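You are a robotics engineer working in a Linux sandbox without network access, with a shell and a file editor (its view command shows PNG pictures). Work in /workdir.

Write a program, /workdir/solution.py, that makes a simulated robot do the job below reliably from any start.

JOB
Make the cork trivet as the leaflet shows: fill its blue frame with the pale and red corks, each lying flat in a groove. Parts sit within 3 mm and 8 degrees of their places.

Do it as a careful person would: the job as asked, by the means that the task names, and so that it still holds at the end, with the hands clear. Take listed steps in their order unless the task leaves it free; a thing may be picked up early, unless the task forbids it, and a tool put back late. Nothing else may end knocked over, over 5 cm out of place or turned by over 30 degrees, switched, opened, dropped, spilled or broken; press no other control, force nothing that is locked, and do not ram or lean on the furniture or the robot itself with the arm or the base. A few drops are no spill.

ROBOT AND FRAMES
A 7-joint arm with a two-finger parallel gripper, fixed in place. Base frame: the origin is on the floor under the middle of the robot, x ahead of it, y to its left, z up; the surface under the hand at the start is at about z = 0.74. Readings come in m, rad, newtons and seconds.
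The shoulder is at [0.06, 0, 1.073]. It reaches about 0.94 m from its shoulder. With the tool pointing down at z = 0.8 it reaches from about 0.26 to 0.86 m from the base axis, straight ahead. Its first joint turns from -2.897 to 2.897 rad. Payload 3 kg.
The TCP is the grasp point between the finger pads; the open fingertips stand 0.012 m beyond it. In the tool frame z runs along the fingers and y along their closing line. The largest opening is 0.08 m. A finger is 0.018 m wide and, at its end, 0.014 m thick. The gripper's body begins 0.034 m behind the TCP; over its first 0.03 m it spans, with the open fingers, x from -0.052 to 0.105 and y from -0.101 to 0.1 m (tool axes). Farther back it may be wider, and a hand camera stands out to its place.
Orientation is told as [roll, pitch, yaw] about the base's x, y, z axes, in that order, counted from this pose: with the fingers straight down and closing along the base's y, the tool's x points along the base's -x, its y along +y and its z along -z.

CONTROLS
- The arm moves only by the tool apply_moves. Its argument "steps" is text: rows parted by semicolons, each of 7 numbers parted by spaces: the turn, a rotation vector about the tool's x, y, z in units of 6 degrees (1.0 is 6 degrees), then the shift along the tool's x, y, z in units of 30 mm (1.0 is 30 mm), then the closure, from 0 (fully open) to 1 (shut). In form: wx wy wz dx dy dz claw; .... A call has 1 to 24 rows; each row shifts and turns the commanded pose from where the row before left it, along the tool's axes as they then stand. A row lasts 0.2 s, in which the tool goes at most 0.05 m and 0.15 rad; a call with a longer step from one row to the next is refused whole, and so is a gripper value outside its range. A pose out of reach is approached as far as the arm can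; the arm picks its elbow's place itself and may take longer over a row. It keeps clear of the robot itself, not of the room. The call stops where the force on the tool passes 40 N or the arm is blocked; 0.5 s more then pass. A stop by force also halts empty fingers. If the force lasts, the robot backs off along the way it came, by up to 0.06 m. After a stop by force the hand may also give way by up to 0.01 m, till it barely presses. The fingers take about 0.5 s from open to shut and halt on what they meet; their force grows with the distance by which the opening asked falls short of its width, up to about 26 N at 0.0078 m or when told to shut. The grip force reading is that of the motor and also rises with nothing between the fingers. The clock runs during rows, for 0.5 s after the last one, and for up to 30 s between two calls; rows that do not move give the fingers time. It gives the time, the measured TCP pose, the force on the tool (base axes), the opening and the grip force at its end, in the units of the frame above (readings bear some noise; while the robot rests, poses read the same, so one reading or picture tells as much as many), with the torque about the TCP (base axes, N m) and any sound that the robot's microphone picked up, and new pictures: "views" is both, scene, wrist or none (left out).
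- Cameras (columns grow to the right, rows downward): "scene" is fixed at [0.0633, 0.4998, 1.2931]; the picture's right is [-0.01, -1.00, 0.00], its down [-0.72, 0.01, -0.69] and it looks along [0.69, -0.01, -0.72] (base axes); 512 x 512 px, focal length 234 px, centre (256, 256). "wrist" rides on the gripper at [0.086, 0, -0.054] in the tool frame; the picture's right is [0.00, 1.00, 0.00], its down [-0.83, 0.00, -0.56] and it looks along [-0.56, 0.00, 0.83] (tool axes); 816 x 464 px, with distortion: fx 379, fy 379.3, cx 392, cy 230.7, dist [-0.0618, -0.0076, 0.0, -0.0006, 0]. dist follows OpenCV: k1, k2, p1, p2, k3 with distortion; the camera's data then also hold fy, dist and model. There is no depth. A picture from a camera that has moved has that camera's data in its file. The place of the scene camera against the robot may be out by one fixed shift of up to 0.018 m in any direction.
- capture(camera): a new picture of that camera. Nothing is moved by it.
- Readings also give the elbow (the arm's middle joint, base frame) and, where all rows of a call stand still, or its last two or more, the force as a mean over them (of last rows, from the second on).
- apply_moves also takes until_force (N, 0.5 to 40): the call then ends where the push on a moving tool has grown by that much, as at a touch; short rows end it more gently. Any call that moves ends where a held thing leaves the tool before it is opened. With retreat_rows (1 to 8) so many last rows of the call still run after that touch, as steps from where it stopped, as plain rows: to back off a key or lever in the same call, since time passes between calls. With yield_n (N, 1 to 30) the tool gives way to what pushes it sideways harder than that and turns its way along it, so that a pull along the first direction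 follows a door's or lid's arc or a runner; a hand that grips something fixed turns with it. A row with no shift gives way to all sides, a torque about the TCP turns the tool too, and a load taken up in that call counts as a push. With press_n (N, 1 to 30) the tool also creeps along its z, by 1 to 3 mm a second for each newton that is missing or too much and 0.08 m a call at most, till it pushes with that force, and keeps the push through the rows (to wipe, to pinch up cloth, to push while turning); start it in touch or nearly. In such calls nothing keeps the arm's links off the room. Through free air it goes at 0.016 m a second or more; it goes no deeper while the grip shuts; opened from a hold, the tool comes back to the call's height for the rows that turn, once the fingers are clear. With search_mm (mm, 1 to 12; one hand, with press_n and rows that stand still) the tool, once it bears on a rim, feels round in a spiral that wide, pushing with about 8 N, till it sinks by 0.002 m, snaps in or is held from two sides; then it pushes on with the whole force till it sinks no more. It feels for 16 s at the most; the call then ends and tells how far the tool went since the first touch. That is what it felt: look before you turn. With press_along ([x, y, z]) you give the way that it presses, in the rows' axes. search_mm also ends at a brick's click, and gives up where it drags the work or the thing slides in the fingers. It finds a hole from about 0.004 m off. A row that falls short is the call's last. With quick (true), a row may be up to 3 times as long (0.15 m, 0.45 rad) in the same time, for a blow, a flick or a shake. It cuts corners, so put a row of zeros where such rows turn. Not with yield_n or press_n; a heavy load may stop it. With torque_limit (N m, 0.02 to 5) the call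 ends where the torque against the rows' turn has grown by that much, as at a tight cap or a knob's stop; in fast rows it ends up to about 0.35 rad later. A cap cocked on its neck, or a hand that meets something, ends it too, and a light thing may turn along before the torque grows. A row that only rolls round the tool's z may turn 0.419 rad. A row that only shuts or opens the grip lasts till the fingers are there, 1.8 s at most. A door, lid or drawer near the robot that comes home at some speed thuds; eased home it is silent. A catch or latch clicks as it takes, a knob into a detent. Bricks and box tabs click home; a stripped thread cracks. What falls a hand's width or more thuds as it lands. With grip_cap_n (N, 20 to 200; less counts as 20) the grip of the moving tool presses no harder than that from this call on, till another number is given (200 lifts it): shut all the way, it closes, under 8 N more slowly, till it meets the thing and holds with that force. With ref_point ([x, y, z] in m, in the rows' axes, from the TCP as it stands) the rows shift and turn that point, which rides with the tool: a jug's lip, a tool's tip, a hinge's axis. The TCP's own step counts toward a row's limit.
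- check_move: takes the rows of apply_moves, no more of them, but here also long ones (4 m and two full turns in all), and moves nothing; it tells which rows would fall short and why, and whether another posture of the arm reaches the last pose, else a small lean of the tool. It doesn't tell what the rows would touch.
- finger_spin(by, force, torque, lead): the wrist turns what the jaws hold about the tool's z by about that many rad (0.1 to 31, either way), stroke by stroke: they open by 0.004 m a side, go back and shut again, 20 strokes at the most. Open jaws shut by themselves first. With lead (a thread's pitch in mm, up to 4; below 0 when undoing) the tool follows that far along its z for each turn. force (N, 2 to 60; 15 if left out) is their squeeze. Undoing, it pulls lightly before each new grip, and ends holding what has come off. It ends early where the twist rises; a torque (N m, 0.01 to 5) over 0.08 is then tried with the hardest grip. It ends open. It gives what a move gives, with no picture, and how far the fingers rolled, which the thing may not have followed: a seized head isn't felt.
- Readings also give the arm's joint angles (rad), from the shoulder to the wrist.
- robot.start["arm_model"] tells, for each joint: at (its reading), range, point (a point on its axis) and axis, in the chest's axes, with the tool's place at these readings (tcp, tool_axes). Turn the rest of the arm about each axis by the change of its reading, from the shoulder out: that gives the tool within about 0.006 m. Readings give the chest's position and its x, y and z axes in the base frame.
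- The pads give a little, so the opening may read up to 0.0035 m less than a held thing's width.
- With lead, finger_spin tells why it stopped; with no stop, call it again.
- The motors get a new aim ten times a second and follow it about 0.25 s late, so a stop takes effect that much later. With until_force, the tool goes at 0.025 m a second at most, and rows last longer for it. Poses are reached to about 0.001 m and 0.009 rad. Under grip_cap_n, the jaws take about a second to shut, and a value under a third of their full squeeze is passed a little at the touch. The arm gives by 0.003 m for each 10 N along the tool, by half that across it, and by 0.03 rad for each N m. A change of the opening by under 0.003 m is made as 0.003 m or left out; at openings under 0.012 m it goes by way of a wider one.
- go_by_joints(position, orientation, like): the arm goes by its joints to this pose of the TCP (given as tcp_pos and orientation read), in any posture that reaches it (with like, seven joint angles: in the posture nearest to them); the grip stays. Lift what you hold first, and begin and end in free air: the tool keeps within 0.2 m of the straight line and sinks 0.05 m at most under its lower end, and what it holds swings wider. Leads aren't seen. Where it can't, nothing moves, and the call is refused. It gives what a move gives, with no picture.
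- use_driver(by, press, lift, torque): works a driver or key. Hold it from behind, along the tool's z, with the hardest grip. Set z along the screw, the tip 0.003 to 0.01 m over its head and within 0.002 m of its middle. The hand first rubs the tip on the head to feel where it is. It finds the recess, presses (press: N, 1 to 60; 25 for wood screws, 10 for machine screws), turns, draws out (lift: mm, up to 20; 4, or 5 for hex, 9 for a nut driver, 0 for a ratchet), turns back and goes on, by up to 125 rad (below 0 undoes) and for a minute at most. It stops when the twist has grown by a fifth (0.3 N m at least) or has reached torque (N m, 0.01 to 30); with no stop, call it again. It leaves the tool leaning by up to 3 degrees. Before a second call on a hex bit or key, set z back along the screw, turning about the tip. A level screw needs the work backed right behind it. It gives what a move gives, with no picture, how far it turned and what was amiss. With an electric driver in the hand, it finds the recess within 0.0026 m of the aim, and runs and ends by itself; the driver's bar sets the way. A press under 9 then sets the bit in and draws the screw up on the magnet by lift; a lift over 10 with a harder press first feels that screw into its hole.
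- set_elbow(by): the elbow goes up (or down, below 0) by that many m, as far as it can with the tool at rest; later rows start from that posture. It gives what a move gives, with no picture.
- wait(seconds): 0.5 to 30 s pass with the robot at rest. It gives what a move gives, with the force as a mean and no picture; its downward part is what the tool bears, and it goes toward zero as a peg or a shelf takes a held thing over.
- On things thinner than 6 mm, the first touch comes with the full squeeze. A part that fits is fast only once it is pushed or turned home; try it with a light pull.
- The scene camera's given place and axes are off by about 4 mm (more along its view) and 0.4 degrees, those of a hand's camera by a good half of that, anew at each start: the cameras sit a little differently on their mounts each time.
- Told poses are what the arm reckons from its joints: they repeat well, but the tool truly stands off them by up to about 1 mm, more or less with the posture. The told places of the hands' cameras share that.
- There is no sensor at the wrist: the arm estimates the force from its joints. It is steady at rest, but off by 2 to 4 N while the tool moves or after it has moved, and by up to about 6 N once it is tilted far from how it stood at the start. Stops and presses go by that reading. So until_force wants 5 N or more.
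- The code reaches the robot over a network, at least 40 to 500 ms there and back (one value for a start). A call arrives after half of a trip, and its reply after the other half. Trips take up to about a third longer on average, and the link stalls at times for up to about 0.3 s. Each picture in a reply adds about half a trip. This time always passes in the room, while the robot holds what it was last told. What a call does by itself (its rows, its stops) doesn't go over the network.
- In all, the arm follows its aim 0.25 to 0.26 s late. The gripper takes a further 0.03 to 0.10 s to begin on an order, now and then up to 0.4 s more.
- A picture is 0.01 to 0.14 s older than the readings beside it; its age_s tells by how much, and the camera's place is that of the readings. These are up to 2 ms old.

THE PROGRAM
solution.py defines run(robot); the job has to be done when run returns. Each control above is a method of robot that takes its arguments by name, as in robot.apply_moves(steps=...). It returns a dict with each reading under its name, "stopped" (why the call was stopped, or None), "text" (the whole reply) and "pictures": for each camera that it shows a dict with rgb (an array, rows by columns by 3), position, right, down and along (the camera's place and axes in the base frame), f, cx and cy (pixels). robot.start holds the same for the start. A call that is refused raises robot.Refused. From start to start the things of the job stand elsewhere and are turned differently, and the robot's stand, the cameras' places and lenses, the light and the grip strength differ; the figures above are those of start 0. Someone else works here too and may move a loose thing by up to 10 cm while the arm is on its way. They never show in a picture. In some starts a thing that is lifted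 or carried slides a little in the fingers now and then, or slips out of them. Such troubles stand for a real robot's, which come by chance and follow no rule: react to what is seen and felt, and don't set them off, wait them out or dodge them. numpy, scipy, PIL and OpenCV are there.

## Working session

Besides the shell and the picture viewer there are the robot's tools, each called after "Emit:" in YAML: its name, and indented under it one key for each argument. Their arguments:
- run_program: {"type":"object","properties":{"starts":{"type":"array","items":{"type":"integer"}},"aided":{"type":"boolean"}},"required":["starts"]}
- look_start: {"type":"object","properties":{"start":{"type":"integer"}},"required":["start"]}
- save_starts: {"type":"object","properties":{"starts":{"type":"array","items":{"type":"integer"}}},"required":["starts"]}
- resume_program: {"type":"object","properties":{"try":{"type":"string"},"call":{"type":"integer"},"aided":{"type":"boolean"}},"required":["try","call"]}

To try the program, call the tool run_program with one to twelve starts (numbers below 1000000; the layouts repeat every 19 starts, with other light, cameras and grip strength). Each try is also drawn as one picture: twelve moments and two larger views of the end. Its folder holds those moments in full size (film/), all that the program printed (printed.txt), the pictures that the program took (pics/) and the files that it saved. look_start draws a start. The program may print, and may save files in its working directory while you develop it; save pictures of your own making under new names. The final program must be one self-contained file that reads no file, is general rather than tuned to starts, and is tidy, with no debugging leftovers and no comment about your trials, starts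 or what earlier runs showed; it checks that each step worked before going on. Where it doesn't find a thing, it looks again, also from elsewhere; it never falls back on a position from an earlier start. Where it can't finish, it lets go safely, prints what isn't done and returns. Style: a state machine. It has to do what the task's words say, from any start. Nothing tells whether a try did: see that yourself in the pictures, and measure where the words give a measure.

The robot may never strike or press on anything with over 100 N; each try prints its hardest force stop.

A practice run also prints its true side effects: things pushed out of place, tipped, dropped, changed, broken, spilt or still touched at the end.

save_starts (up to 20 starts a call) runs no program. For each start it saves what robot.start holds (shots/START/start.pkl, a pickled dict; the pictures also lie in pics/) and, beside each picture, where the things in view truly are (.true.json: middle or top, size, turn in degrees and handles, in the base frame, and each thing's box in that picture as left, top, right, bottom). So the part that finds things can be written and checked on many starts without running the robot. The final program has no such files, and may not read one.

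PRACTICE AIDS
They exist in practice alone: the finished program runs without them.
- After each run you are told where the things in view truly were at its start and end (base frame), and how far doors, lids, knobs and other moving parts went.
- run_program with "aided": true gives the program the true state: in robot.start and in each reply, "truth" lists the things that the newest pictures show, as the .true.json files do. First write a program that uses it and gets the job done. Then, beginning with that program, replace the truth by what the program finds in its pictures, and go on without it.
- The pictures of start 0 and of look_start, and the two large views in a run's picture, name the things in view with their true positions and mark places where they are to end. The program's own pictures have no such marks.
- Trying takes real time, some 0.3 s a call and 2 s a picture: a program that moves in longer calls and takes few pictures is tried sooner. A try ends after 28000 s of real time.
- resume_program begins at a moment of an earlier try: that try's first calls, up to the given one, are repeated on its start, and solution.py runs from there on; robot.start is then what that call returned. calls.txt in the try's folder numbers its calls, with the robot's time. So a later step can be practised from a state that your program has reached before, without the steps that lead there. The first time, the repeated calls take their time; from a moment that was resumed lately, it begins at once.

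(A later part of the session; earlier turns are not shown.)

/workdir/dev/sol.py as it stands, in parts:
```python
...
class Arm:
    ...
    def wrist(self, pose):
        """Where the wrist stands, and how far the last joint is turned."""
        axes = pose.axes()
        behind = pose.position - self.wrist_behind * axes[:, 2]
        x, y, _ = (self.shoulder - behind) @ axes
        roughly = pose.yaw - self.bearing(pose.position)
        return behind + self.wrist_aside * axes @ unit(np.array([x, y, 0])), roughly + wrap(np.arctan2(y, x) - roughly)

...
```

Emit:
run_program:
  starts: [399019,114138,633295,234566,781123,51657,516495,893010,307437,168881,959596,422221]

```text
start 399019: the program ran to its end; ended at 450 s after 185 calls; force stops 0; side effects: none; picture: runs/024_start399019/film.png
truly, at the start (base frame, m): trivet frame middle [0.52, 0.44, 0.75], turned -55.0 degrees; pale cork middle [0.697, 0.373, 0.751], turned 50.0 degrees; pale cork middle [0.579, 0.269, 0.751], turned 92.0 degrees; pale cork middle [0.399, 0.662, 0.751], turned -118.0 degrees; pale cork middle [0.633, 0.203, 0.751], turned -106.0 degrees; pale cork middle [0.468, 0.587, 0.751], turned -153.0 degrees; pale cork middle [0.686, 0.292, 0.751], turned 38.0 degrees; pale cork middle [0.849, 0.322, 0.751], turned 21.0 degrees; pale cork middle [0.734, 0.153, 0.751], turned -107.0 degrees; pale cork middle [0.762, 0.21, 0.751], turned 4.0 degrees; pale cork middle [0.347, 0.637, 0.751], turned -143.0 degrees; red cork middle [0.28, 0.676, 0.751], turned 76.0 degrees; red cork middle [0.346, 0.501, 0.751], turned -127.0 degrees; red cork middle [0.64, 0.36, 0.751], turned 72.0 degrees; red cork middle [0.4, 0.545, 0.751], turned 4.0 degrees; red cork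 middle [0.403, 0.744, 0.751], turned 3.0 degrees
truly, at the end (base frame, m): trivet frame middle [0.52, 0.44, 0.75], turned -55.0 degrees; pale cork middle [0.523, 0.504, 0.758], turned -150.0 degrees; pale cork middle [0.581, 0.419, 0.758], turned -150.0 degrees; pale cork middle [0.543, 0.519, 0.758], turned -150.0 degrees; pale cork middle [0.459, 0.46, 0.758], turned 35.0 degrees; pale cork middle [0.509, 0.432, 0.758], turned -150.0 degrees; pale cork middle [0.602, 0.434, 0.758], turned -150.0 degrees; pale cork middle [0.496, 0.36, 0.758], turned -145.0 degrees; pale cork middle [0.517, 0.376, 0.758], turned 35.0 degrees; pale cork middle [0.438, 0.445, 0.758], turned 35.0 degrees; pale cork middle [0.53, 0.448, 0.758], turned -150.0 degrees; red cork middle [0.542, 0.408, 0.758], turned -150.0 degrees; red cork middle [0.498, 0.472, 0.758], turned -150.0 degrees; red cork middle [0.57, 0.458, 0.758], turned -55.0 degrees; red cork middle [0.555, 0.48, 0.758], turned -150.0 degrees; red cork middle [0.47, 0.421, 0.758], turned -55.0 degrees
All corks lie in their grooves.

start 114138: the program ran to its end; ended at 456 s after 179 calls; force stops 0; side effects: none; picture: runs/024_start114138/film.png
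truly, at the start (base frame, m): trivet frame middle [0.565, 0.267, 0.75], turned -152.0 degrees; pale cork middle [0.72, 0.198, 0.751], turned 52.0 degrees; pale cork middle [0.619, 0.099, 0.751], turned 64.0 degrees; pale cork middle [0.447, 0.504, 0.751], turned -126.0 degrees; pale cork middle [0.664, 0.035, 0.751], turned -100.0 degrees; pale cork middle [0.507, 0.459, 0.751], turned -134.0 degrees; pale cork middle [0.732, 0.114, 0.751], turned 28.0 degrees; pale cork middle [0.873, 0.132, 0.751], turned 45.0 degrees; pale cork middle [0.778, -0.036, 0.751], turned -126.0 degrees; pale cork middle [0.836, 0.038, 0.751], turned 5.0 degrees; pale cork middle [0.386, 0.47, 0.751], turned -151.0 degrees; red cork middle [0.334, 0.52, 0.751], turned 64.0 degrees; red cork middle [0.371, 0.337, 0.751], turned -156.0 degrees; red cork middle [0.671, 0.164, 0.751], turned 61.0 degrees; red cork middle [0.472, 0.388, 0.751], turned 0.0 degrees; red cork middle [0.463, 0.566, 0.751], turned 20.0 degrees
truly, at the end (base frame, m): trivet frame middle [0.565, 0.267, 0.75], turned -152.0 degrees; pale cork middle [0.502, 0.277, 0.758], turned -62.0 degrees; pale cork middle [0.58, 0.348, 0.758], turned 120.0 degrees; pale cork middle [0.489, 0.301, 0.758], turned 120.0 degrees; pale cork middle [0.592, 0.326, 0.758], turned 118.0 degrees; pale cork middle [0.641, 0.234, 0.758], turned 117.0 degrees; pale cork middle [0.56, 0.278, 0.758], turned -62.0 degrees; pale cork middle [0.629, 0.258, 0.758], turned 117.0 degrees; pale cork middle [0.538, 0.209, 0.758], turned 119.0 degrees; pale cork middle [0.571, 0.256, 0.758], turned 119.0 degrees; pale cork middle [0.549, 0.186, 0.758], turned 119.0 degrees; red cork middle [0.6, 0.228, 0.758], turned -152.0 degrees; red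 cork middle [0.529, 0.306, 0.758], turned -152.0 degrees; red cork middle [0.531, 0.249, 0.758], turned 28.0 degrees; red cork middle [0.553, 0.319, 0.758], turned 118.0 degrees; red cork middle [0.579, 0.216, 0.758], turned -152.0 degrees
All corks lie in their grooves.

start 633295: the program ran to its end; ended at 551 s after 233 calls; force stops 0; side effects: none; picture: runs/024_start633295/film.png
truly, at the start (base frame, m): trivet frame middle [0.564, 0.412, 0.75], turned 52.0 degrees; pale cork middle [0.72, 0.329, 0.751], turned 57.0 degrees; pale cork middle [0.625, 0.268, 0.751], turned 79.0 degrees; pale cork middle [0.49, 0.667, 0.751], turned -90.0 degrees; pale cork middle [0.705, 0.204, 0.751], turned -109.0 degrees; pale cork middle [0.504, 0.549, 0.751], turned -141.0 degrees; pale cork middle [0.591, 0.231, 0.751], turned 39.0 degrees; pale cork middle [0.881, 0.278, 0.751], turned 9.0 degrees; pale cork middle [0.76, 0.097, 0.751], turned -148.0 degrees; pale cork middle [0.795, 0.165, 0.751], turned 24.0 degrees; pale cork middle [0.423, 0.649, 0.751], turned -126.0 degrees; red cork middle [0.388, 0.599, 0.751], turned 98.0 degrees; red cork middle [0.397, 0.501, 0.751], turned -166.0 degrees; red cork middle [0.683, 0.295, 0.751], turned 65.0 degrees; red cork middle [0.464, 0.513, 0.751], turned 29.0 degrees; red cork middle [0.473, 0.776, 0.751], turned 21.0 degrees
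truly, at the end (base frame, m): trivet frame middle [0.564, 0.412, 0.75], turned 52.0 degrees; pale cork middle [0.563, 0.347, 0.758], turned -41.0 degrees; pale cork middle [0.647, 0.413, 0.758], turned -38.0 degrees; pale cork middle [0.502, 0.394, 0.758], turned -38.0 degrees; pale cork middle [0.626, 0.428, 0.758], turned -38.0 degrees; pale cork middle [0.575, 0.404, 0.758], turned -40.0 degrees; pale cork middle [0.583, 0.331, 0.758], turned -41.0 degrees; pale cork middle [0.482, 0.41, 0.758], turned 142.0 degrees; pale cork middle [0.545, 0.492, 0.758], turned 142.0 degrees; pale cork middle [0.565, 0.476, 0.758], turned -40.0 degrees; pale cork middle [0.553, 0.42, 0.758], turned -40.0 degrees; red cork middle [0.525, 0.361, 0.758], turned 52.0 degrees; red cork middle [0.588, 0.442, 0.758], turned -78.0 degrees; red cork middle [0.597, 0.37, 0.758], turned -88.0 degrees; red cork middle [0.613, 0.391, 0.758], turned 52.0 degrees; red cork middle [0.53, 0.453, 0.758], turned -128.0 degrees
All corks lie in their grooves.

start 234566: the program ran to its end; ended at 475 s after 208 calls; force stops 0; side effects: none; picture: runs/024_start234566/film.png
truly, at the start (base frame, m): trivet frame middle [0.61, 0.307, 0.75], turned -137.0 degrees; pale cork middle [0.767, 0.255, 0.751], turned 35.0 degrees; pale cork middle [0.642, 0.16, 0.751], turned 65.0 degrees; pale cork middle [0.481, 0.53, 0.751], turned -115.0 degrees; pale cork middle [0.701, 0.12, 0.751], turned -149.0 degrees; pale cork middle [0.538, 0.456, 0.751], turned -155.0 degrees; pale cork middle [0.779, 0.163, 0.751], turned 41.0 degrees; pale cork middle [0.881, 0.23, 0.751], turned 60.0 degrees; pale cork middle [0.733, 0.056, 0.751], turned -139.0 degrees; pale cork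 middle [0.798, 0.066, 0.751], turned 58.0 degrees; pale cork middle [0.421, 0.505, 0.751], turned 179.0 degrees; red cork middle [0.352, 0.57, 0.751], turned 28.0 degrees; red cork middle [0.442, 0.342, 0.751], turned -153.0 degrees; red cork middle [0.731, 0.22, 0.751], turned 36.0 degrees; red cork middle [0.474, 0.428, 0.751], turned 19.0 degrees; red cork middle [0.441, 0.643, 0.751], turned 18.0 degrees
truly, at the end (base frame, m): trivet frame middle [0.61, 0.307, 0.75], turned -137.0 degrees; pale cork middle [0.617, 0.224, 0.758], turned 134.0 degrees; pale cork middle [0.603, 0.389, 0.758], turned 141.0 degrees; pale cork middle [0.675, 0.314, 0.758], turned -47.0 degrees; pale cork middle [0.621, 0.371, 0.758], turned 141.0 degrees; pale cork middle [0.6, 0.243, 0.758], turned 134.0 degrees; pale cork middle [0.546, 0.299, 0.758], turned 142.0 degrees; pale cork middle [0.691, 0.296, 0.758], turned 133.0 degrees; pale cork middle [0.602, 0.316, 0.758], turned -47.0 degrees; pale cork middle [0.619, 0.297, 0.758], turned 141.0 degrees; pale cork middle [0.529, 0.318, 0.758], turned 142.0 degrees; red cork middle [0.638, 0.334, 0.758], turned 138.0 degrees; red cork middle [0.584, 0.354, 0.758], turned 141.0 degrees; red cork middle [0.582, 0.281, 0.758], turned 138.0 degrees; red cork middle [0.565, 0.335, 0.758], turned -137.0 degrees; red cork middle [0.636, 0.26, 0.758], turned -136.0 degrees
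All corks lie in their grooves.

start 781123: the program ran to its end; ended at 470 s after 199 calls; force stops 0; side effects: none; picture: runs/024_start781123/film.png
truly, at the start (base frame, m): trivet frame middle [0.583, 0.292, 0.75], turned -34.0 degrees; pale cork middle [0.746, 0.257, 0.751], turned 25.0 degrees; pale cork middle [0.654, 0.16, 0.751], turned 90.0 degrees; pale cork middle [0.53, 0.608, 0.751], turned -139.0 degrees; pale cork middle [0.714, 0.094, 0.751], turned -109.0 degrees; pale cork middle [0.566, 0.532, 0.751], turned -123.0 degrees; pale cork middle [0.767, 0.125, 0.751], turned 55.0 degrees; pale cork middle [0.906, 0.142, 0.751], turned 42.0 degrees; pale cork middle [0.752, 0.014, 0.751], turned -122.0 degrees; pale cork middle [0.865, 0.109, 0.751], turned 30.0 degrees; pale cork middle [0.449, 0.538, 0.751], turned -137.0 degrees; red cork middle [0.398, 0.478, 0.751], turned 57.0 degrees; red cork middle [0.434, 0.395, 0.751], turned -154.0 degrees; red cork middle [0.726, 0.188, 0.751], turned 76.0 degrees; red cork middle [0.516, 0.496, 0.751], turned 13.0 degrees; red cork middle [0.356, 0.538, 0.751], turned 39.0 degrees
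truly, at the end (base frame, m): trivet frame middle [0.583, 0.292, 0.75], turned -34.0 degrees; pale cork middle [0.505, 0.268, 0.758], turned -124.0 degrees; pale cork middle [0.663, 0.317, 0.758], turned 150.0 degrees; pale cork middle [0.562, 0.354, 0.758], turned 150.0 degrees; pale cork middle [0.59, 0.302, 0.758], turned 150.0 degrees; pale cork middle [0.604, 0.231, 0.758], turned 55.0 degrees; pale cork middle [0.648, 0.295, 0.758], turned 150.0 degrees; pale cork middle [0.589, 0.209, 0.758], turned 56.0 degrees; pale cork middle [0.576, 0.282, 0.758], turned 150.0 degrees; pale cork middle [0.518, 0.289, 0.758], turned -124.0 degrees; pale cork middle [0.577, 0.375, 0.758], turned 150.0 degrees; red cork middle [0.53, 0.328, 0.758], turned 150.0 degrees; red cork middle [0.601, 0.342, 0.758], turned 150.0 degrees; red cork middle [0.623, 0.327, 0.758], turned 150.0 degrees; red cork middle [0.543, 0.257, 0.758], turned 79.0 degrees; red cork middle [0.637, 0.256, 0.758], turned 150.0 degrees
All corks lie in their grooves.

start 51657: the program ran to its end; ended at 473 s after 198 calls; force stops 0; side effects: none; picture: runs/024_start51657/film.png
truly, at the start (base frame, m): trivet frame middle [0.487, 0.415, 0.75], turned -61.0 degrees; pale cork middle [0.643, 0.366, 0.751], turned 43.0 degrees; pale cork middle [0.571, 0.253, 0.751], turned 60.0 degrees; pale cork middle [0.411, 0.7, 0.751], turned -129.0 degrees; pale cork middle [0.557, 0.2, 0.751], turned -138.0 degrees; pale cork middle [0.424, 0.573, 0.751], turned -119.0 degrees; pale cork middle [0.657, 0.247, 0.751], turned 39.0 degrees; pale cork middle [0.806, 0.278, 0.751], turned 63.0 degrees; pale cork middle [0.672, 0.154, 0.751], turned -144.0 degrees; pale cork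 middle [0.776, 0.183, 0.751], turned 30.0 degrees; pale cork middle [0.341, 0.615, 0.751], turned -144.0 degrees; red cork middle [0.223, 0.682, 0.751], turned 89.0 degrees; red cork middle [0.325, 0.485, 0.751], turned -141.0 degrees; red cork middle [0.622, 0.316, 0.751], turned 82.0 degrees; red cork middle [0.344, 0.546, 0.751], turned 24.0 degrees; red cork middle [0.374, 0.776, 0.751], turned 9.0 degrees
truly, at the end (base frame, m): trivet frame middle [0.487, 0.415, 0.75], turned -61.0 degrees; pale cork middle [0.427, 0.441, 0.758], turned -151.0 degrees; pale cork middle [0.568, 0.401, 0.758], turned 51.0 degrees; pale cork middle [0.456, 0.339, 0.758], turned 29.0 degrees; pale cork middle [0.498, 0.421, 0.758], turned 151.0 degrees; pale cork middle [0.518, 0.491, 0.758], turned -169.0 degrees; pale cork middle [0.546, 0.388, 0.758], turned 28.0 degrees; pale cork middle [0.478, 0.351, 0.758], turned -151.0 degrees; pale cork middle [0.476, 0.409, 0.758], turned 174.0 degrees; pale cork middle [0.406, 0.429, 0.758], turned 29.0 degrees; pale cork middle [0.495, 0.479, 0.758], turned -165.0 degrees; red cork middle [0.435, 0.401, 0.758], turned -90.0 degrees; red cork middle [0.468, 0.448, 0.758], turned -61.0 degrees; red cork middle [0.538, 0.428, 0.758], turned -61.0 degrees; red cork middle [0.526, 0.451, 0.758], turned 132.0 degrees; red cork middle [0.448, 0.378, 0.758], turned -61.0 degrees
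All corks lie in their grooves.

start 516495: the program ran to its end; ended at 545 s after 217 calls; force stops 0; side effects: none; picture: runs/024_start516495/film.png
truly, at the start (base frame, m): trivet frame middle [0.589, 0.329, 0.75], turned -124.0 degrees; pale cork middle [0.78, 0.263, 0.751], turned 31.0 degrees; pale cork middle [0.627, 0.152, 0.751], turned 55.0 degrees; pale cork middle [0.488, 0.556, 0.751], turned -116.0 degrees; pale cork middle [0.736, 0.098, 0.751], turned -115.0 degrees; pale cork middle [0.543, 0.496, 0.751], turned -139.0 degrees; pale cork middle [0.878, 0.223, 0.751], turned 77.0 degrees; pale cork middle [0.87, 0.123, 0.751], turned 68.0 degrees; pale cork middle [0.666, 0.085, 0.751], turned -129.0 degrees; pale cork middle [0.768, -0.002, 0.751], turned 14.0 degrees; pale cork middle [0.396, 0.481, 0.751], turned -123.0 degrees; red cork middle [0.35, 0.566, 0.751], turned 60.0 degrees; red cork middle [0.402, 0.353, 0.751], turned -148.0 degrees; red cork middle [0.743, 0.169, 0.751], turned 64.0 degrees; red cork middle [0.457, 0.425, 0.751], turned 13.0 degrees; red cork middle [0.383, 0.603, 0.751], turned 29.0 degrees
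truly, at the end (base frame, m): trivet frame middle [0.589, 0.329, 0.75], turned -124.0 degrees; pale cork middle [0.563, 0.408, 0.758], turned 146.0 degrees; pale cork middle [0.671, 0.337, 0.758], turned -96.0 degrees; pale cork middle [0.586, 0.394, 0.758], turned -34.0 degrees; pale cork middle [0.649, 0.352, 0.758], turned 146.0 degrees; pale cork middle [0.578, 0.337, 0.758], turned 146.0 degrees; pale cork middle [0.506, 0.322, 0.758], turned -34.0 degrees; pale cork middle [0.529, 0.308, 0.758], turned 146.0 degrees; pale cork middle [0.614, 0.251, 0.758], turned -96.0 degrees; pale cork middle [0.599, 0.323, 0.758], turned 147.0 degrees; pale cork middle [0.593, 0.265, 0.758], turned -34.0 degrees; red cork middle [0.567, 0.298, 0.758], turned -97.0 degrees; red cork middle [0.625, 0.291, 0.758], turned 56.0 degrees; red cork middle [0.639, 0.312, 0.758], turned 56.0 degrees; red cork middle [0.61, 0.362, 0.758], turned -97.0 degrees; red cork middle [0.552, 0.369, 0.758], turned -124.0 degrees
All corks lie in their grooves.

start 893010: the program ran to its end; ended at 503 s after 207 calls; force stops 0; side effects: none; picture: runs/024_start893010/film.png
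truly, at the start (base frame, m): trivet frame middle [0.554, 0.352, 0.75], turned 117.0 degrees; pale cork middle [0.736, 0.279, 0.751], turned 62.0 degrees; pale cork middle [0.607, 0.197, 0.751], turned 51.0 degrees; pale cork middle [0.425, 0.566, 0.751], turned -119.0 degrees; pale cork middle [0.671, 0.104, 0.751], turned -124.0 degrees; pale cork middle [0.485, 0.507, 0.751], turned -122.0 degrees; pale cork middle [0.737, 0.189, 0.751], turned 50.0 degrees; pale cork middle [0.893, 0.278, 0.751], turned 33.0 degrees; pale cork middle [0.73, 0.03, 0.751], turned -120.0 degrees; pale cork middle [0.761, 0.115, 0.751], turned 27.0 degrees; pale cork middle [0.372, 0.524, 0.751], turned -140.0 degrees; red cork middle [0.433, 0.661, 0.751], turned 41.0 degrees; red cork middle [0.389, 0.432, 0.751], turned -139.0 degrees; red cork middle [0.658, 0.238, 0.751], turned 50.0 degrees; red cork middle [0.452, 0.458, 0.751], turned 29.0 degrees; red cork middle [0.323, 0.615, 0.751], turned 46.0 degrees
truly, at the end (base frame, m): trivet frame middle [0.554, 0.352, 0.75], turned 117.0 degrees; pale cork middle [0.544, 0.288, 0.758], turned -153.0 degrees; pale cork middle [0.635, 0.335, 0.758], turned -120.0 degrees; pale cork middle [0.566, 0.415, 0.758], turned 26.0 degrees; pale cork middle [0.496, 0.38, 0.758], turned -135.0 degrees; pale cork middle [0.589, 0.427, 0.758], turned -140.0 degrees; pale cork middle [0.613, 0.323, 0.758], turned -116.0 degrees; pale cork middle [0.52, 0.277, 0.758], turned -107.0 degrees; pale cork middle [0.474, 0.369, 0.758], turned 27.0 degrees; pale cork middle [0.542, 0.346, 0.758], turned -129.0 degrees; pale cork middle [0.565, 0.358, 0.758], turned -131.0 degrees; red cork middle [0.502, 0.339, 0.758], turned -63.0 degrees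; red cork middle [0.536, 0.386, 0.758], turned -151.0 degrees; red cork middle [0.606, 0.363, 0.758], turned -179.0 degrees; red cork middle [0.594, 0.386, 0.758], turned -178.0 degrees; red cork middle [0.572, 0.318, 0.758], turned -151.0 degrees
All corks lie in their grooves.

start 307437: the program ran to its end; ended at 437 s after 195 calls; force stops 0; side effects: none; picture: runs/024_start307437/film.png
truly, at the start (base frame, m): trivet frame middle [0.545, 0.289, 0.75], turned -150.0 degrees; pale cork middle [0.69, 0.219, 0.751], turned 60.0 degrees; pale cork middle [0.587, 0.11, 0.751], turned 53.0 degrees; pale cork middle [0.441, 0.505, 0.751], turned -116.0 degrees; pale cork middle [0.681, 0.07, 0.751], turned -168.0 degrees; pale cork middle [0.474, 0.427, 0.751], turned -135.0 degrees; pale cork middle [0.742, 0.092, 0.751], turned 51.0 degrees; pale cork middle [0.886, 0.167, 0.751], turned 10.0 degrees; pale cork middle [0.736, 0.019, 0.751], turned -148.0 degrees; pale cork middle [0.813, 0.065, 0.751], turned 14.0 degrees; pale cork middle [0.396, 0.437, 0.751], turned -158.0 degrees; red cork middle [0.333, 0.526, 0.751], turned 59.0 degrees; red cork middle [0.378, 0.346, 0.751], turned -166.0 degrees; red cork middle [0.663, 0.163, 0.751], turned 47.0 degrees; red cork middle [0.444, 0.391, 0.751], turned 26.0 degrees; red cork middle [0.36, 0.611, 0.751], turned -8.0 degrees
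truly, at the end (base frame, m): trivet frame middle [0.545, 0.289, 0.75], turned -150.0 degrees; pale cork middle [0.539, 0.3, 0.758], turned -60.0 degrees; pale cork middle [0.481, 0.297, 0.758], turned 120.0 degrees; pale cork middle [0.609, 0.282, 0.758], turned -135.0 degrees; pale cork middle [0.552, 0.278, 0.758], turned -135.0 degrees; pale cork middle [0.467, 0.318, 0.758], turned -135.0 degrees; pale cork middle [0.57, 0.349, 0.758], turned -135.0 degrees; pale cork middle [0.622, 0.26, 0.758], turned -60.0 degrees; pale cork middle [0.533, 0.207, 0.758], turned -135.0 degrees; pale cork middle [0.521, 0.229, 0.758], turned -60.0 degrees; pale cork middle [0.556, 0.37, 0.758], turned -135.0 degrees; red cork middle [0.578, 0.308, 0.758], turned -135.0 degrees; red cork middle [0.508, 0.327, 0.758], turned -135.0 degrees; red cork middle [0.512, 0.269, 0.758], turned -135.0 degrees; red cork middle [0.53, 0.34, 0.758], turned -135.0 degrees; red cork middle [0.56, 0.237, 0.758], turned -150.0 degrees
All corks lie in their grooves.

start 168881: the program ran to its end; ended at 452 s after 178 calls; force stops 0; side effects: none; picture: runs/024_start168881/film.png
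truly, at the start (base frame, m): trivet frame middle [0.547, 0.337, 0.75], turned -59.0 degrees; pale cork middle [0.721, 0.287, 0.751], turned 30.0 degrees; pale cork middle [0.603, 0.192, 0.751], turned 53.0 degrees; pale cork middle [0.435, 0.551, 0.751], turned -98.0 degrees; pale cork middle [0.683, 0.128, 0.751], turned -108.0 degrees; pale cork middle [0.504, 0.521, 0.751], turned -137.0 degrees; pale cork middle [0.717, 0.171, 0.751], turned 37.0 degrees; pale cork middle [0.888, 0.217, 0.751], turned 51.0 degrees; pale cork middle [0.736, 0.078, 0.751], turned -108.0 degrees; pale cork middle [0.823, 0.094, 0.751], turned 24.0 degrees; pale cork middle [0.4, 0.513, 0.751], turned -140.0 degrees; red cork middle [0.338, 0.559, 0.751], turned 95.0 degrees; red cork middle [0.406, 0.411, 0.751], turned -137.0 degrees; red cork middle [0.671, 0.245, 0.751], turned 52.0 degrees; red cork middle [0.469, 0.485, 0.751], turned 38.0 degrees; red cork middle [0.343, 0.668, 0.751], turned 23.0 degrees
truly, at the end (base frame, m): trivet frame middle [0.547, 0.337, 0.75], turned -59.0 degrees; pale cork middle [0.554, 0.401, 0.758], turned -20.0 degrees; pale cork middle [0.63, 0.326, 0.758], turned -7.0 degrees; pale cork middle [0.54, 0.273, 0.758], turned -149.0 degrees; pale cork middle [0.559, 0.344, 0.758], turned 31.0 degrees; pale cork middle [0.465, 0.349, 0.758], turned -149.0 degrees; pale cork middle [0.607, 0.312, 0.758], turned -8.0 degrees; pale cork middle [0.519, 0.26, 0.758], turned 31.0 degrees; pale cork middle [0.488, 0.362, 0.758], turned 31.0 degrees; pale cork middle [0.536, 0.331, 0.758], turned -15.0 degrees; pale cork middle [0.577, 0.415, 0.758], turned -19.0 degrees; red cork middle [0.567, 0.304, 0.758], turned -11.0 degrees; red cork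 middle [0.528, 0.37, 0.758], turned -14.0 degrees; red cork middle [0.598, 0.352, 0.758], turned -6.0 degrees; red cork middle [0.585, 0.375, 0.758], turned 121.0 degrees; red cork middle [0.496, 0.322, 0.758], turned -42.0 degrees
All corks lie in their grooves.

start 959596: the program ran to its end; ended at 388 s after 180 calls; force stops 0; side effects: none; picture: runs/024_start959596/film.png
truly, at the start (base frame, m): trivet frame middle [0.545, 0.394, 0.75], turned 136.0 degrees; pale cork middle [0.709, 0.323, 0.751], turned 57.0 degrees; pale cork middle [0.61, 0.227, 0.751], turned 58.0 degrees; pale cork middle [0.379, 0.608, 0.751], turned -112.0 degrees; pale cork middle [0.57, 0.194, 0.751], turned -137.0 degrees; pale cork middle [0.477, 0.565, 0.751], turned -108.0 degrees; pale cork middle [0.694, 0.233, 0.751], turned 61.0 degrees; pale cork middle [0.864, 0.278, 0.751], turned 14.0 degrees; pale cork middle [0.667, 0.117, 0.751], turned -93.0 degrees; pale cork middle [0.849, 0.216, 0.751], turned 58.0 degrees; pale cork middle [0.359, 0.544, 0.751], turned -150.0 degrees; red cork middle [0.363, 0.714, 0.751], turned 61.0 degrees; red cork middle [0.42, 0.333, 0.751], turned -161.0 degrees; red cork middle [0.625, 0.283, 0.751], turned 64.0 degrees; red cork middle [0.375, 0.425, 0.751], turned -4.0 degrees; red cork middle [0.315, 0.642, 0.751], turned 43.0 degrees
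truly, at the end (base frame, m): trivet frame middle [0.545, 0.394, 0.75], turned 136.0 degrees; pale cork middle [0.536, 0.386, 0.758], turned -134.0 degrees; pale cork middle [0.534, 0.458, 0.758], turned -140.0 degrees; pale cork middle [0.481, 0.402, 0.758], turned 46.0 degrees; pale cork middle [0.627, 0.405, 0.758], turned 46.0 degrees; pale cork middle [0.538, 0.313, 0.758], turned -134.0 degrees; pale cork middle [0.609, 0.387, 0.758], turned -140.0 degrees; pale cork middle [0.555, 0.331, 0.758], turned -133.0 degrees; pale cork middle [0.553, 0.404, 0.758], turned -140.0 degrees; pale cork middle [0.463, 0.384, 0.758], turned -134.0 degrees; pale cork middle [0.552, 0.477, 0.758], turned -140.0 degrees; red cork middle [0.518, 0.349, 0.758], turned -140.0 degrees; red cork middle [0.517, 0.421, 0.758], turned -44.0 degrees; red cork middle [0.589, 0.424, 0.758], turned 136.0 degrees; red cork middle [0.571, 0.44, 0.758], turned -44.0 degrees; red cork middle [0.591, 0.35, 0.758], turned -140.0 degrees
All corks lie in their grooves.

start 422221: the program ran to its end; ended at 430 s after 182 calls; force stops 0; side effects: none; picture: runs/024_start422221/film.png
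truly, at the start (base frame, m): trivet frame middle [0.582, 0.238, 0.75], turned -33.0 degrees; pale cork middle [0.731, 0.175, 0.751], turned 24.0 degrees; pale cork middle [0.658, 0.075, 0.751], turned 63.0 degrees; pale cork middle [0.454, 0.474, 0.751], turned -98.0 degrees; pale cork middle [0.721, 0.042, 0.751], turned -131.0 degrees; pale cork middle [0.516, 0.397, 0.751], turned -144.0 degrees; pale cork middle [0.776, 0.071, 0.751], turned 56.0 degrees; pale cork middle [0.856, 0.056, 0.751], turned 28.0 degrees; pale cork middle [0.783, -0.07, 0.751], turned -138.0 degrees; pale cork middle [0.811, 0.007, 0.751], turned 20.0 degrees; pale cork middle [0.432, 0.412, 0.751], turned -163.0 degrees; red cork middle [0.384, 0.458, 0.751], turned 58.0 degrees; red cork middle [0.427, 0.284, 0.751], turned -160.0 degrees; red cork middle [0.711, 0.116, 0.751], turned 49.0 degrees; red cork middle [0.488, 0.351, 0.751], turned 43.0 degrees; red cork middle [0.334, 0.512, 0.751], turned 10.0 degrees
truly, at the end (base frame, m): trivet frame middle [0.582, 0.238, 0.75], turned -33.0 degrees; pale cork middle [0.56, 0.3, 0.758], turned 57.0 degrees; pale cork middle [0.575, 0.228, 0.758], turned 166.0 degrees; pale cork middle [0.59, 0.156, 0.758], turned 166.0 degrees; pale cork middle [0.518, 0.234, 0.758], turned 57.0 degrees; pale cork middle [0.575, 0.321, 0.758], turned 57.0 degrees; pale cork middle [0.661, 0.264, 0.758], turned 57.0 degrees; pale cork middle [0.605, 0.178, 0.758], turned -123.0 degrees; pale cork middle [0.59, 0.249, 0.758], turned 166.0 degrees; pale cork middle [0.647, 0.243, 0.758], turned 166.0 degrees; pale cork middle [0.503, 0.213, 0.758], turned -123.0 degrees; red cork middle [0.564, 0.188, 0.758], turned 166.0 degrees; red cork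 middle [0.55, 0.259, 0.758], turned -33.0 degrees; red cork middle [0.621, 0.274, 0.758], turned -33.0 degrees; red cork middle [0.6, 0.288, 0.758], turned -33.0 degrees; red cork middle [0.543, 0.202, 0.758], turned 165.0 degrees
All corks lie in their grooves.
```

```bash
cd /workdir; ls runs/024_start399019 runs/024_start399019/pics | head -12; for d in runs/024_*; do echo $d $(cat $d/printed.txt | tr '\n' '|'); done; cat > /tmp/tile.py <<'EOF'
import sys,glob,cv2,numpy as np
ims=[]
for d in sorted(glob.glob(f'/workdir/runs/{sys.argv[1]}_*')):
    p=sorted(glob.glob(d+'/pics/*wrist.png'))[-2]
    im=cv2.imread(p)[::-1,::-1]
    im=np.ascontiguousarray((im[60:464,190:660]*1.2).clip(0,255).astype('uint8'))
    cv2.putText(im,d.split('start')[1],(5,22),0,0.7,(0,255,255),2); ims.append(im)
while len(ims)%4: ims.append(ims[0]*0)
cv2.imwrite('/workdir/my/a.png',np.vstack([np.hstack(ims[i:i+4]) for i in range(0,len(ims),4)]))
EOF
python3 /tmp/tile.py 024; grep -n "CELL_PITCH\b" src/10_head.py; grep -l "truly" -r runs/024_start399019 | head
```

```text
runs/024_start399019:
calls.txt
film
film.png
pics
printed.txt
solution.py

runs/024_start399019/pics:
000_scene.json
000_scene.png
000_wrist.json
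runs/024_start114138 All corks lie in their grooves.|
runs/024_start168881 All corks lie in their grooves.|
runs/024_start234566 All corks lie in their grooves.|
runs/024_start307437 All corks lie in their grooves.|
runs/024_start399019 All corks lie in their grooves.|
runs/024_start422221 All corks lie in their grooves.|
runs/024_start516495 All corks lie in their grooves.|
runs/024_start51657 All corks lie in their grooves.|
runs/024_start633295 All corks lie in their grooves.|
runs/024_start781123 All corks lie in their grooves.|
runs/024_start893010 All corks lie in their grooves.|
runs/024_start959596 All corks lie in their grooves.|
21:CELL_PITCH, DIVIDER_HEIGHT, FLOOR_HEIGHT = 0.05175, 0.018, 0.007
```

View /workdir/my/a.png

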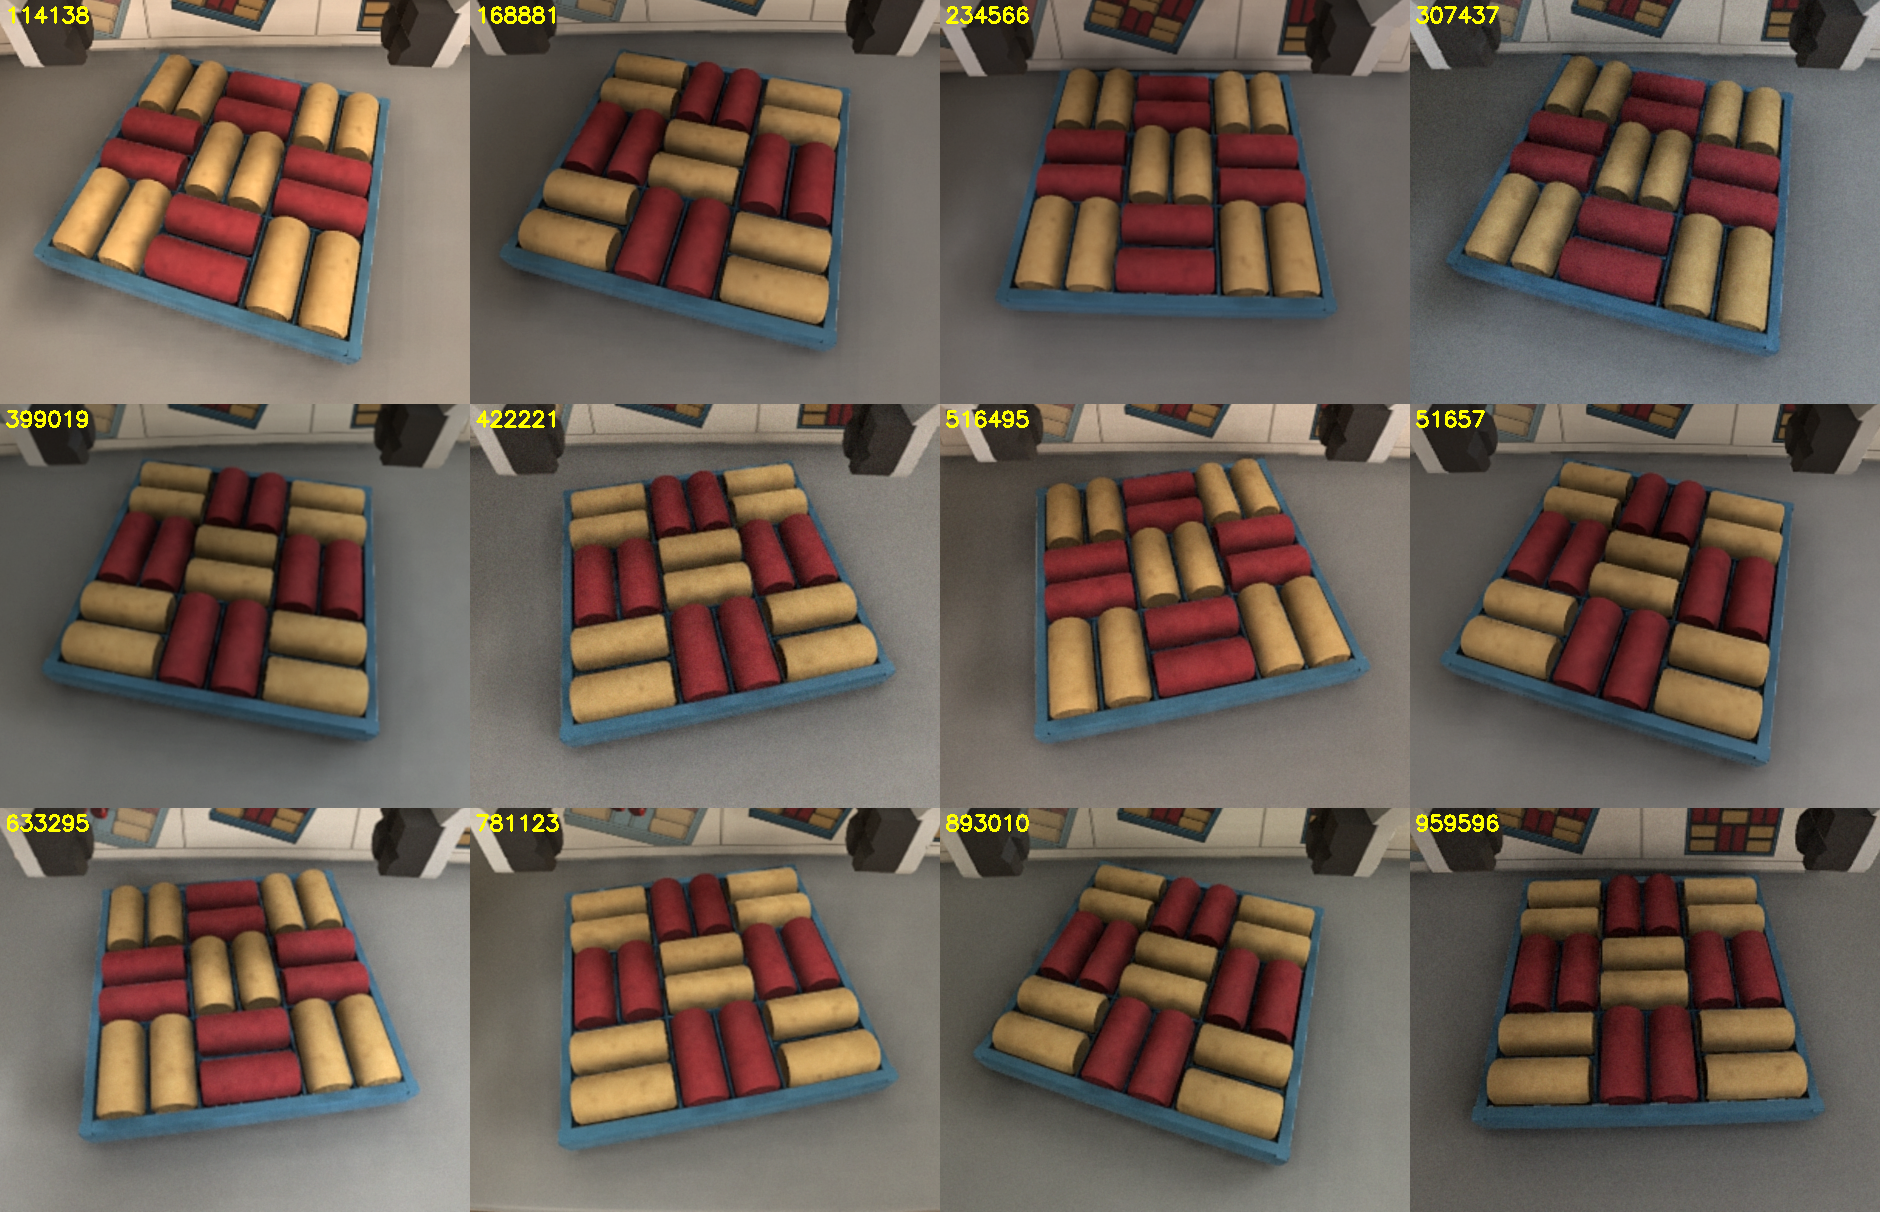

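```bash
cd /workdir; cat > /tmp/meas.py <<'EOF'
import numpy as np,sys
P=0.05175
def measure(txt):
    for line in txt.strip().splitlines():
        name,rest=line.split(':');v=np.array(rest.split(),float)
        c,yaw,pts=v[:2],v[2],v[3:].reshape(-1,2)
        best=None
        for q in (0,90):
            a=np.radians(yaw+q);R=np.array([[np.cos(a),-np.sin(a)],[np.sin(a),np.cos(a)]])
            pale=np.array([(i,j+s) for i in(-1,0,1) for j in(-1,0,1) if (i+j)%2==0 for s in(.25,-.25)])*P*1000@R.T+c
            red=np.array([(i+s,j) for i in(-1,0,1) for j in(-1,0,1) if (i+j)%2 for s in(.25,-.25)])*P*1000@R.T+c
            d=[np.linalg.norm((pale if k<10 else red)-p,axis=1) for k,p in enumerate(pts)]
            e=np.array([x.min() for x in d]);n=len({(k<10,x.argmin()) for k,x in enumerate(d)})
            if best is None or e.max()<best[0]: best=(e.max(),e.mean(),n)
        print(name,'max %.1f mean %.1f distinct grooves %d'%best)
if __name__=='__main__': measure(sys.stdin.read())
EOF
python3 /tmp/meas.py <<'EOF'
399019: 520 440 -55 523 504 581 419 543 519 459 460 509 432 602 434 496 360 517 376 438 445 530 448 542 408 498 472 570 458 555 480 470 421
114138: 565 267 -152 502 277 580 348 489 301 592 326 641 234 560 278 629 258 538 209 571 256 549 186 600 228 529 306 531 249 553 319 579 216
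633295: 564 412 52 563 347 647 413 502 394 626 428 575 404 583 331 482 410 545 492 565 476 553 420 525 361 588 442 597 370 613 391 530 453
234566: 610 307 -137 617 224 603 389 675 314 621 371 600 243 546 299 691 296 602 316 619 297 529 318 638 334 584 354 582 281 565 335 636 260
781123: 583 292 -34 505 268 663 317 562 354 590 302 604 231 648 295 589 209 576 282 518 289 577 375 530 328 601 342 623 327 543 257 637 256
51657: 487 415 -61 427 441 568 401 456 339 498 421 518 491 546 388 478 351 476 409 406 429 495 479 435 401 468 448 538 428 526 451 448 378
516495: 589 329 -124 563 408 671 337 586 394 649 352 578 337 506 322 529 308 614 251 599 323 593 265 567 298 625 291 639 312 610 362 552 369
893010: 554 352 117 544 288 635 335 566 415 496 380 589 427 613 323 520 277 474 369 542 346 565 358 502 339 536 386 606 363 594 386 572 318
307437: 545 289 -150 539 300 481 297 609 282 552 278 467 318 570 349 622 260 533 207 521 229 556 370 578 308 508 327 512 269 530 340 560 237
168881: 547 337 -59 554 401 630 326 540 273 559 344 465 349 607 312 519 260 488 362 536 331 577 415 567 304 528 370 598 352 585 375 496 322
959596: 545 394 136 536 386 534 458 481 402 627 405 538 313 609 387 555 331 553 404 463 384 552 477 518 349 517 421 589 424 571 440 591 350
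422221: 582 238 -33 560 300 575 228 590 156 518 234 575 321 661 264 605 178 590 249 647 243 503 213 564 188 550 259 621 274 600 288 543 202
EOF
python3 -c "print([19*k+l for k,l in zip((7001,14003,23456,31415,36007,44444,9009,18181,26262,38383,48484,11111),(2,4,7,8,12,13,16,0,6,10,14,18))])"; cmp solution.py dev/final_v3.py && echo same
```

```text
399019 max 1.1 mean 0.7 distinct grooves 15
114138 max 1.4 mean 0.8 distinct grooves 15
633295 max 1.6 mean 0.8 distinct grooves 15
234566 max 1.4 mean 0.9 distinct grooves 15
781123 max 1.3 mean 0.7 distinct grooves 15
51657 max 1.1 mean 0.7 distinct grooves 15
516495 max 2.1 mean 1.2 distinct grooves 15
893010 max 1.2 mean 0.8 distinct grooves 15
307437 max 1.7 mean 0.8 distinct grooves 15
168881 max 1.2 mean 0.8 distinct grooves 15
959596 max 2.2 mean 0.9 distinct grooves 15
422221 max 1.3 mean 0.8 distinct grooves 15
[133021, 266061, 445671, 596893, 684145, 844449, 171187, 345439, 498984, 729287, 921210, 211127]
same
```

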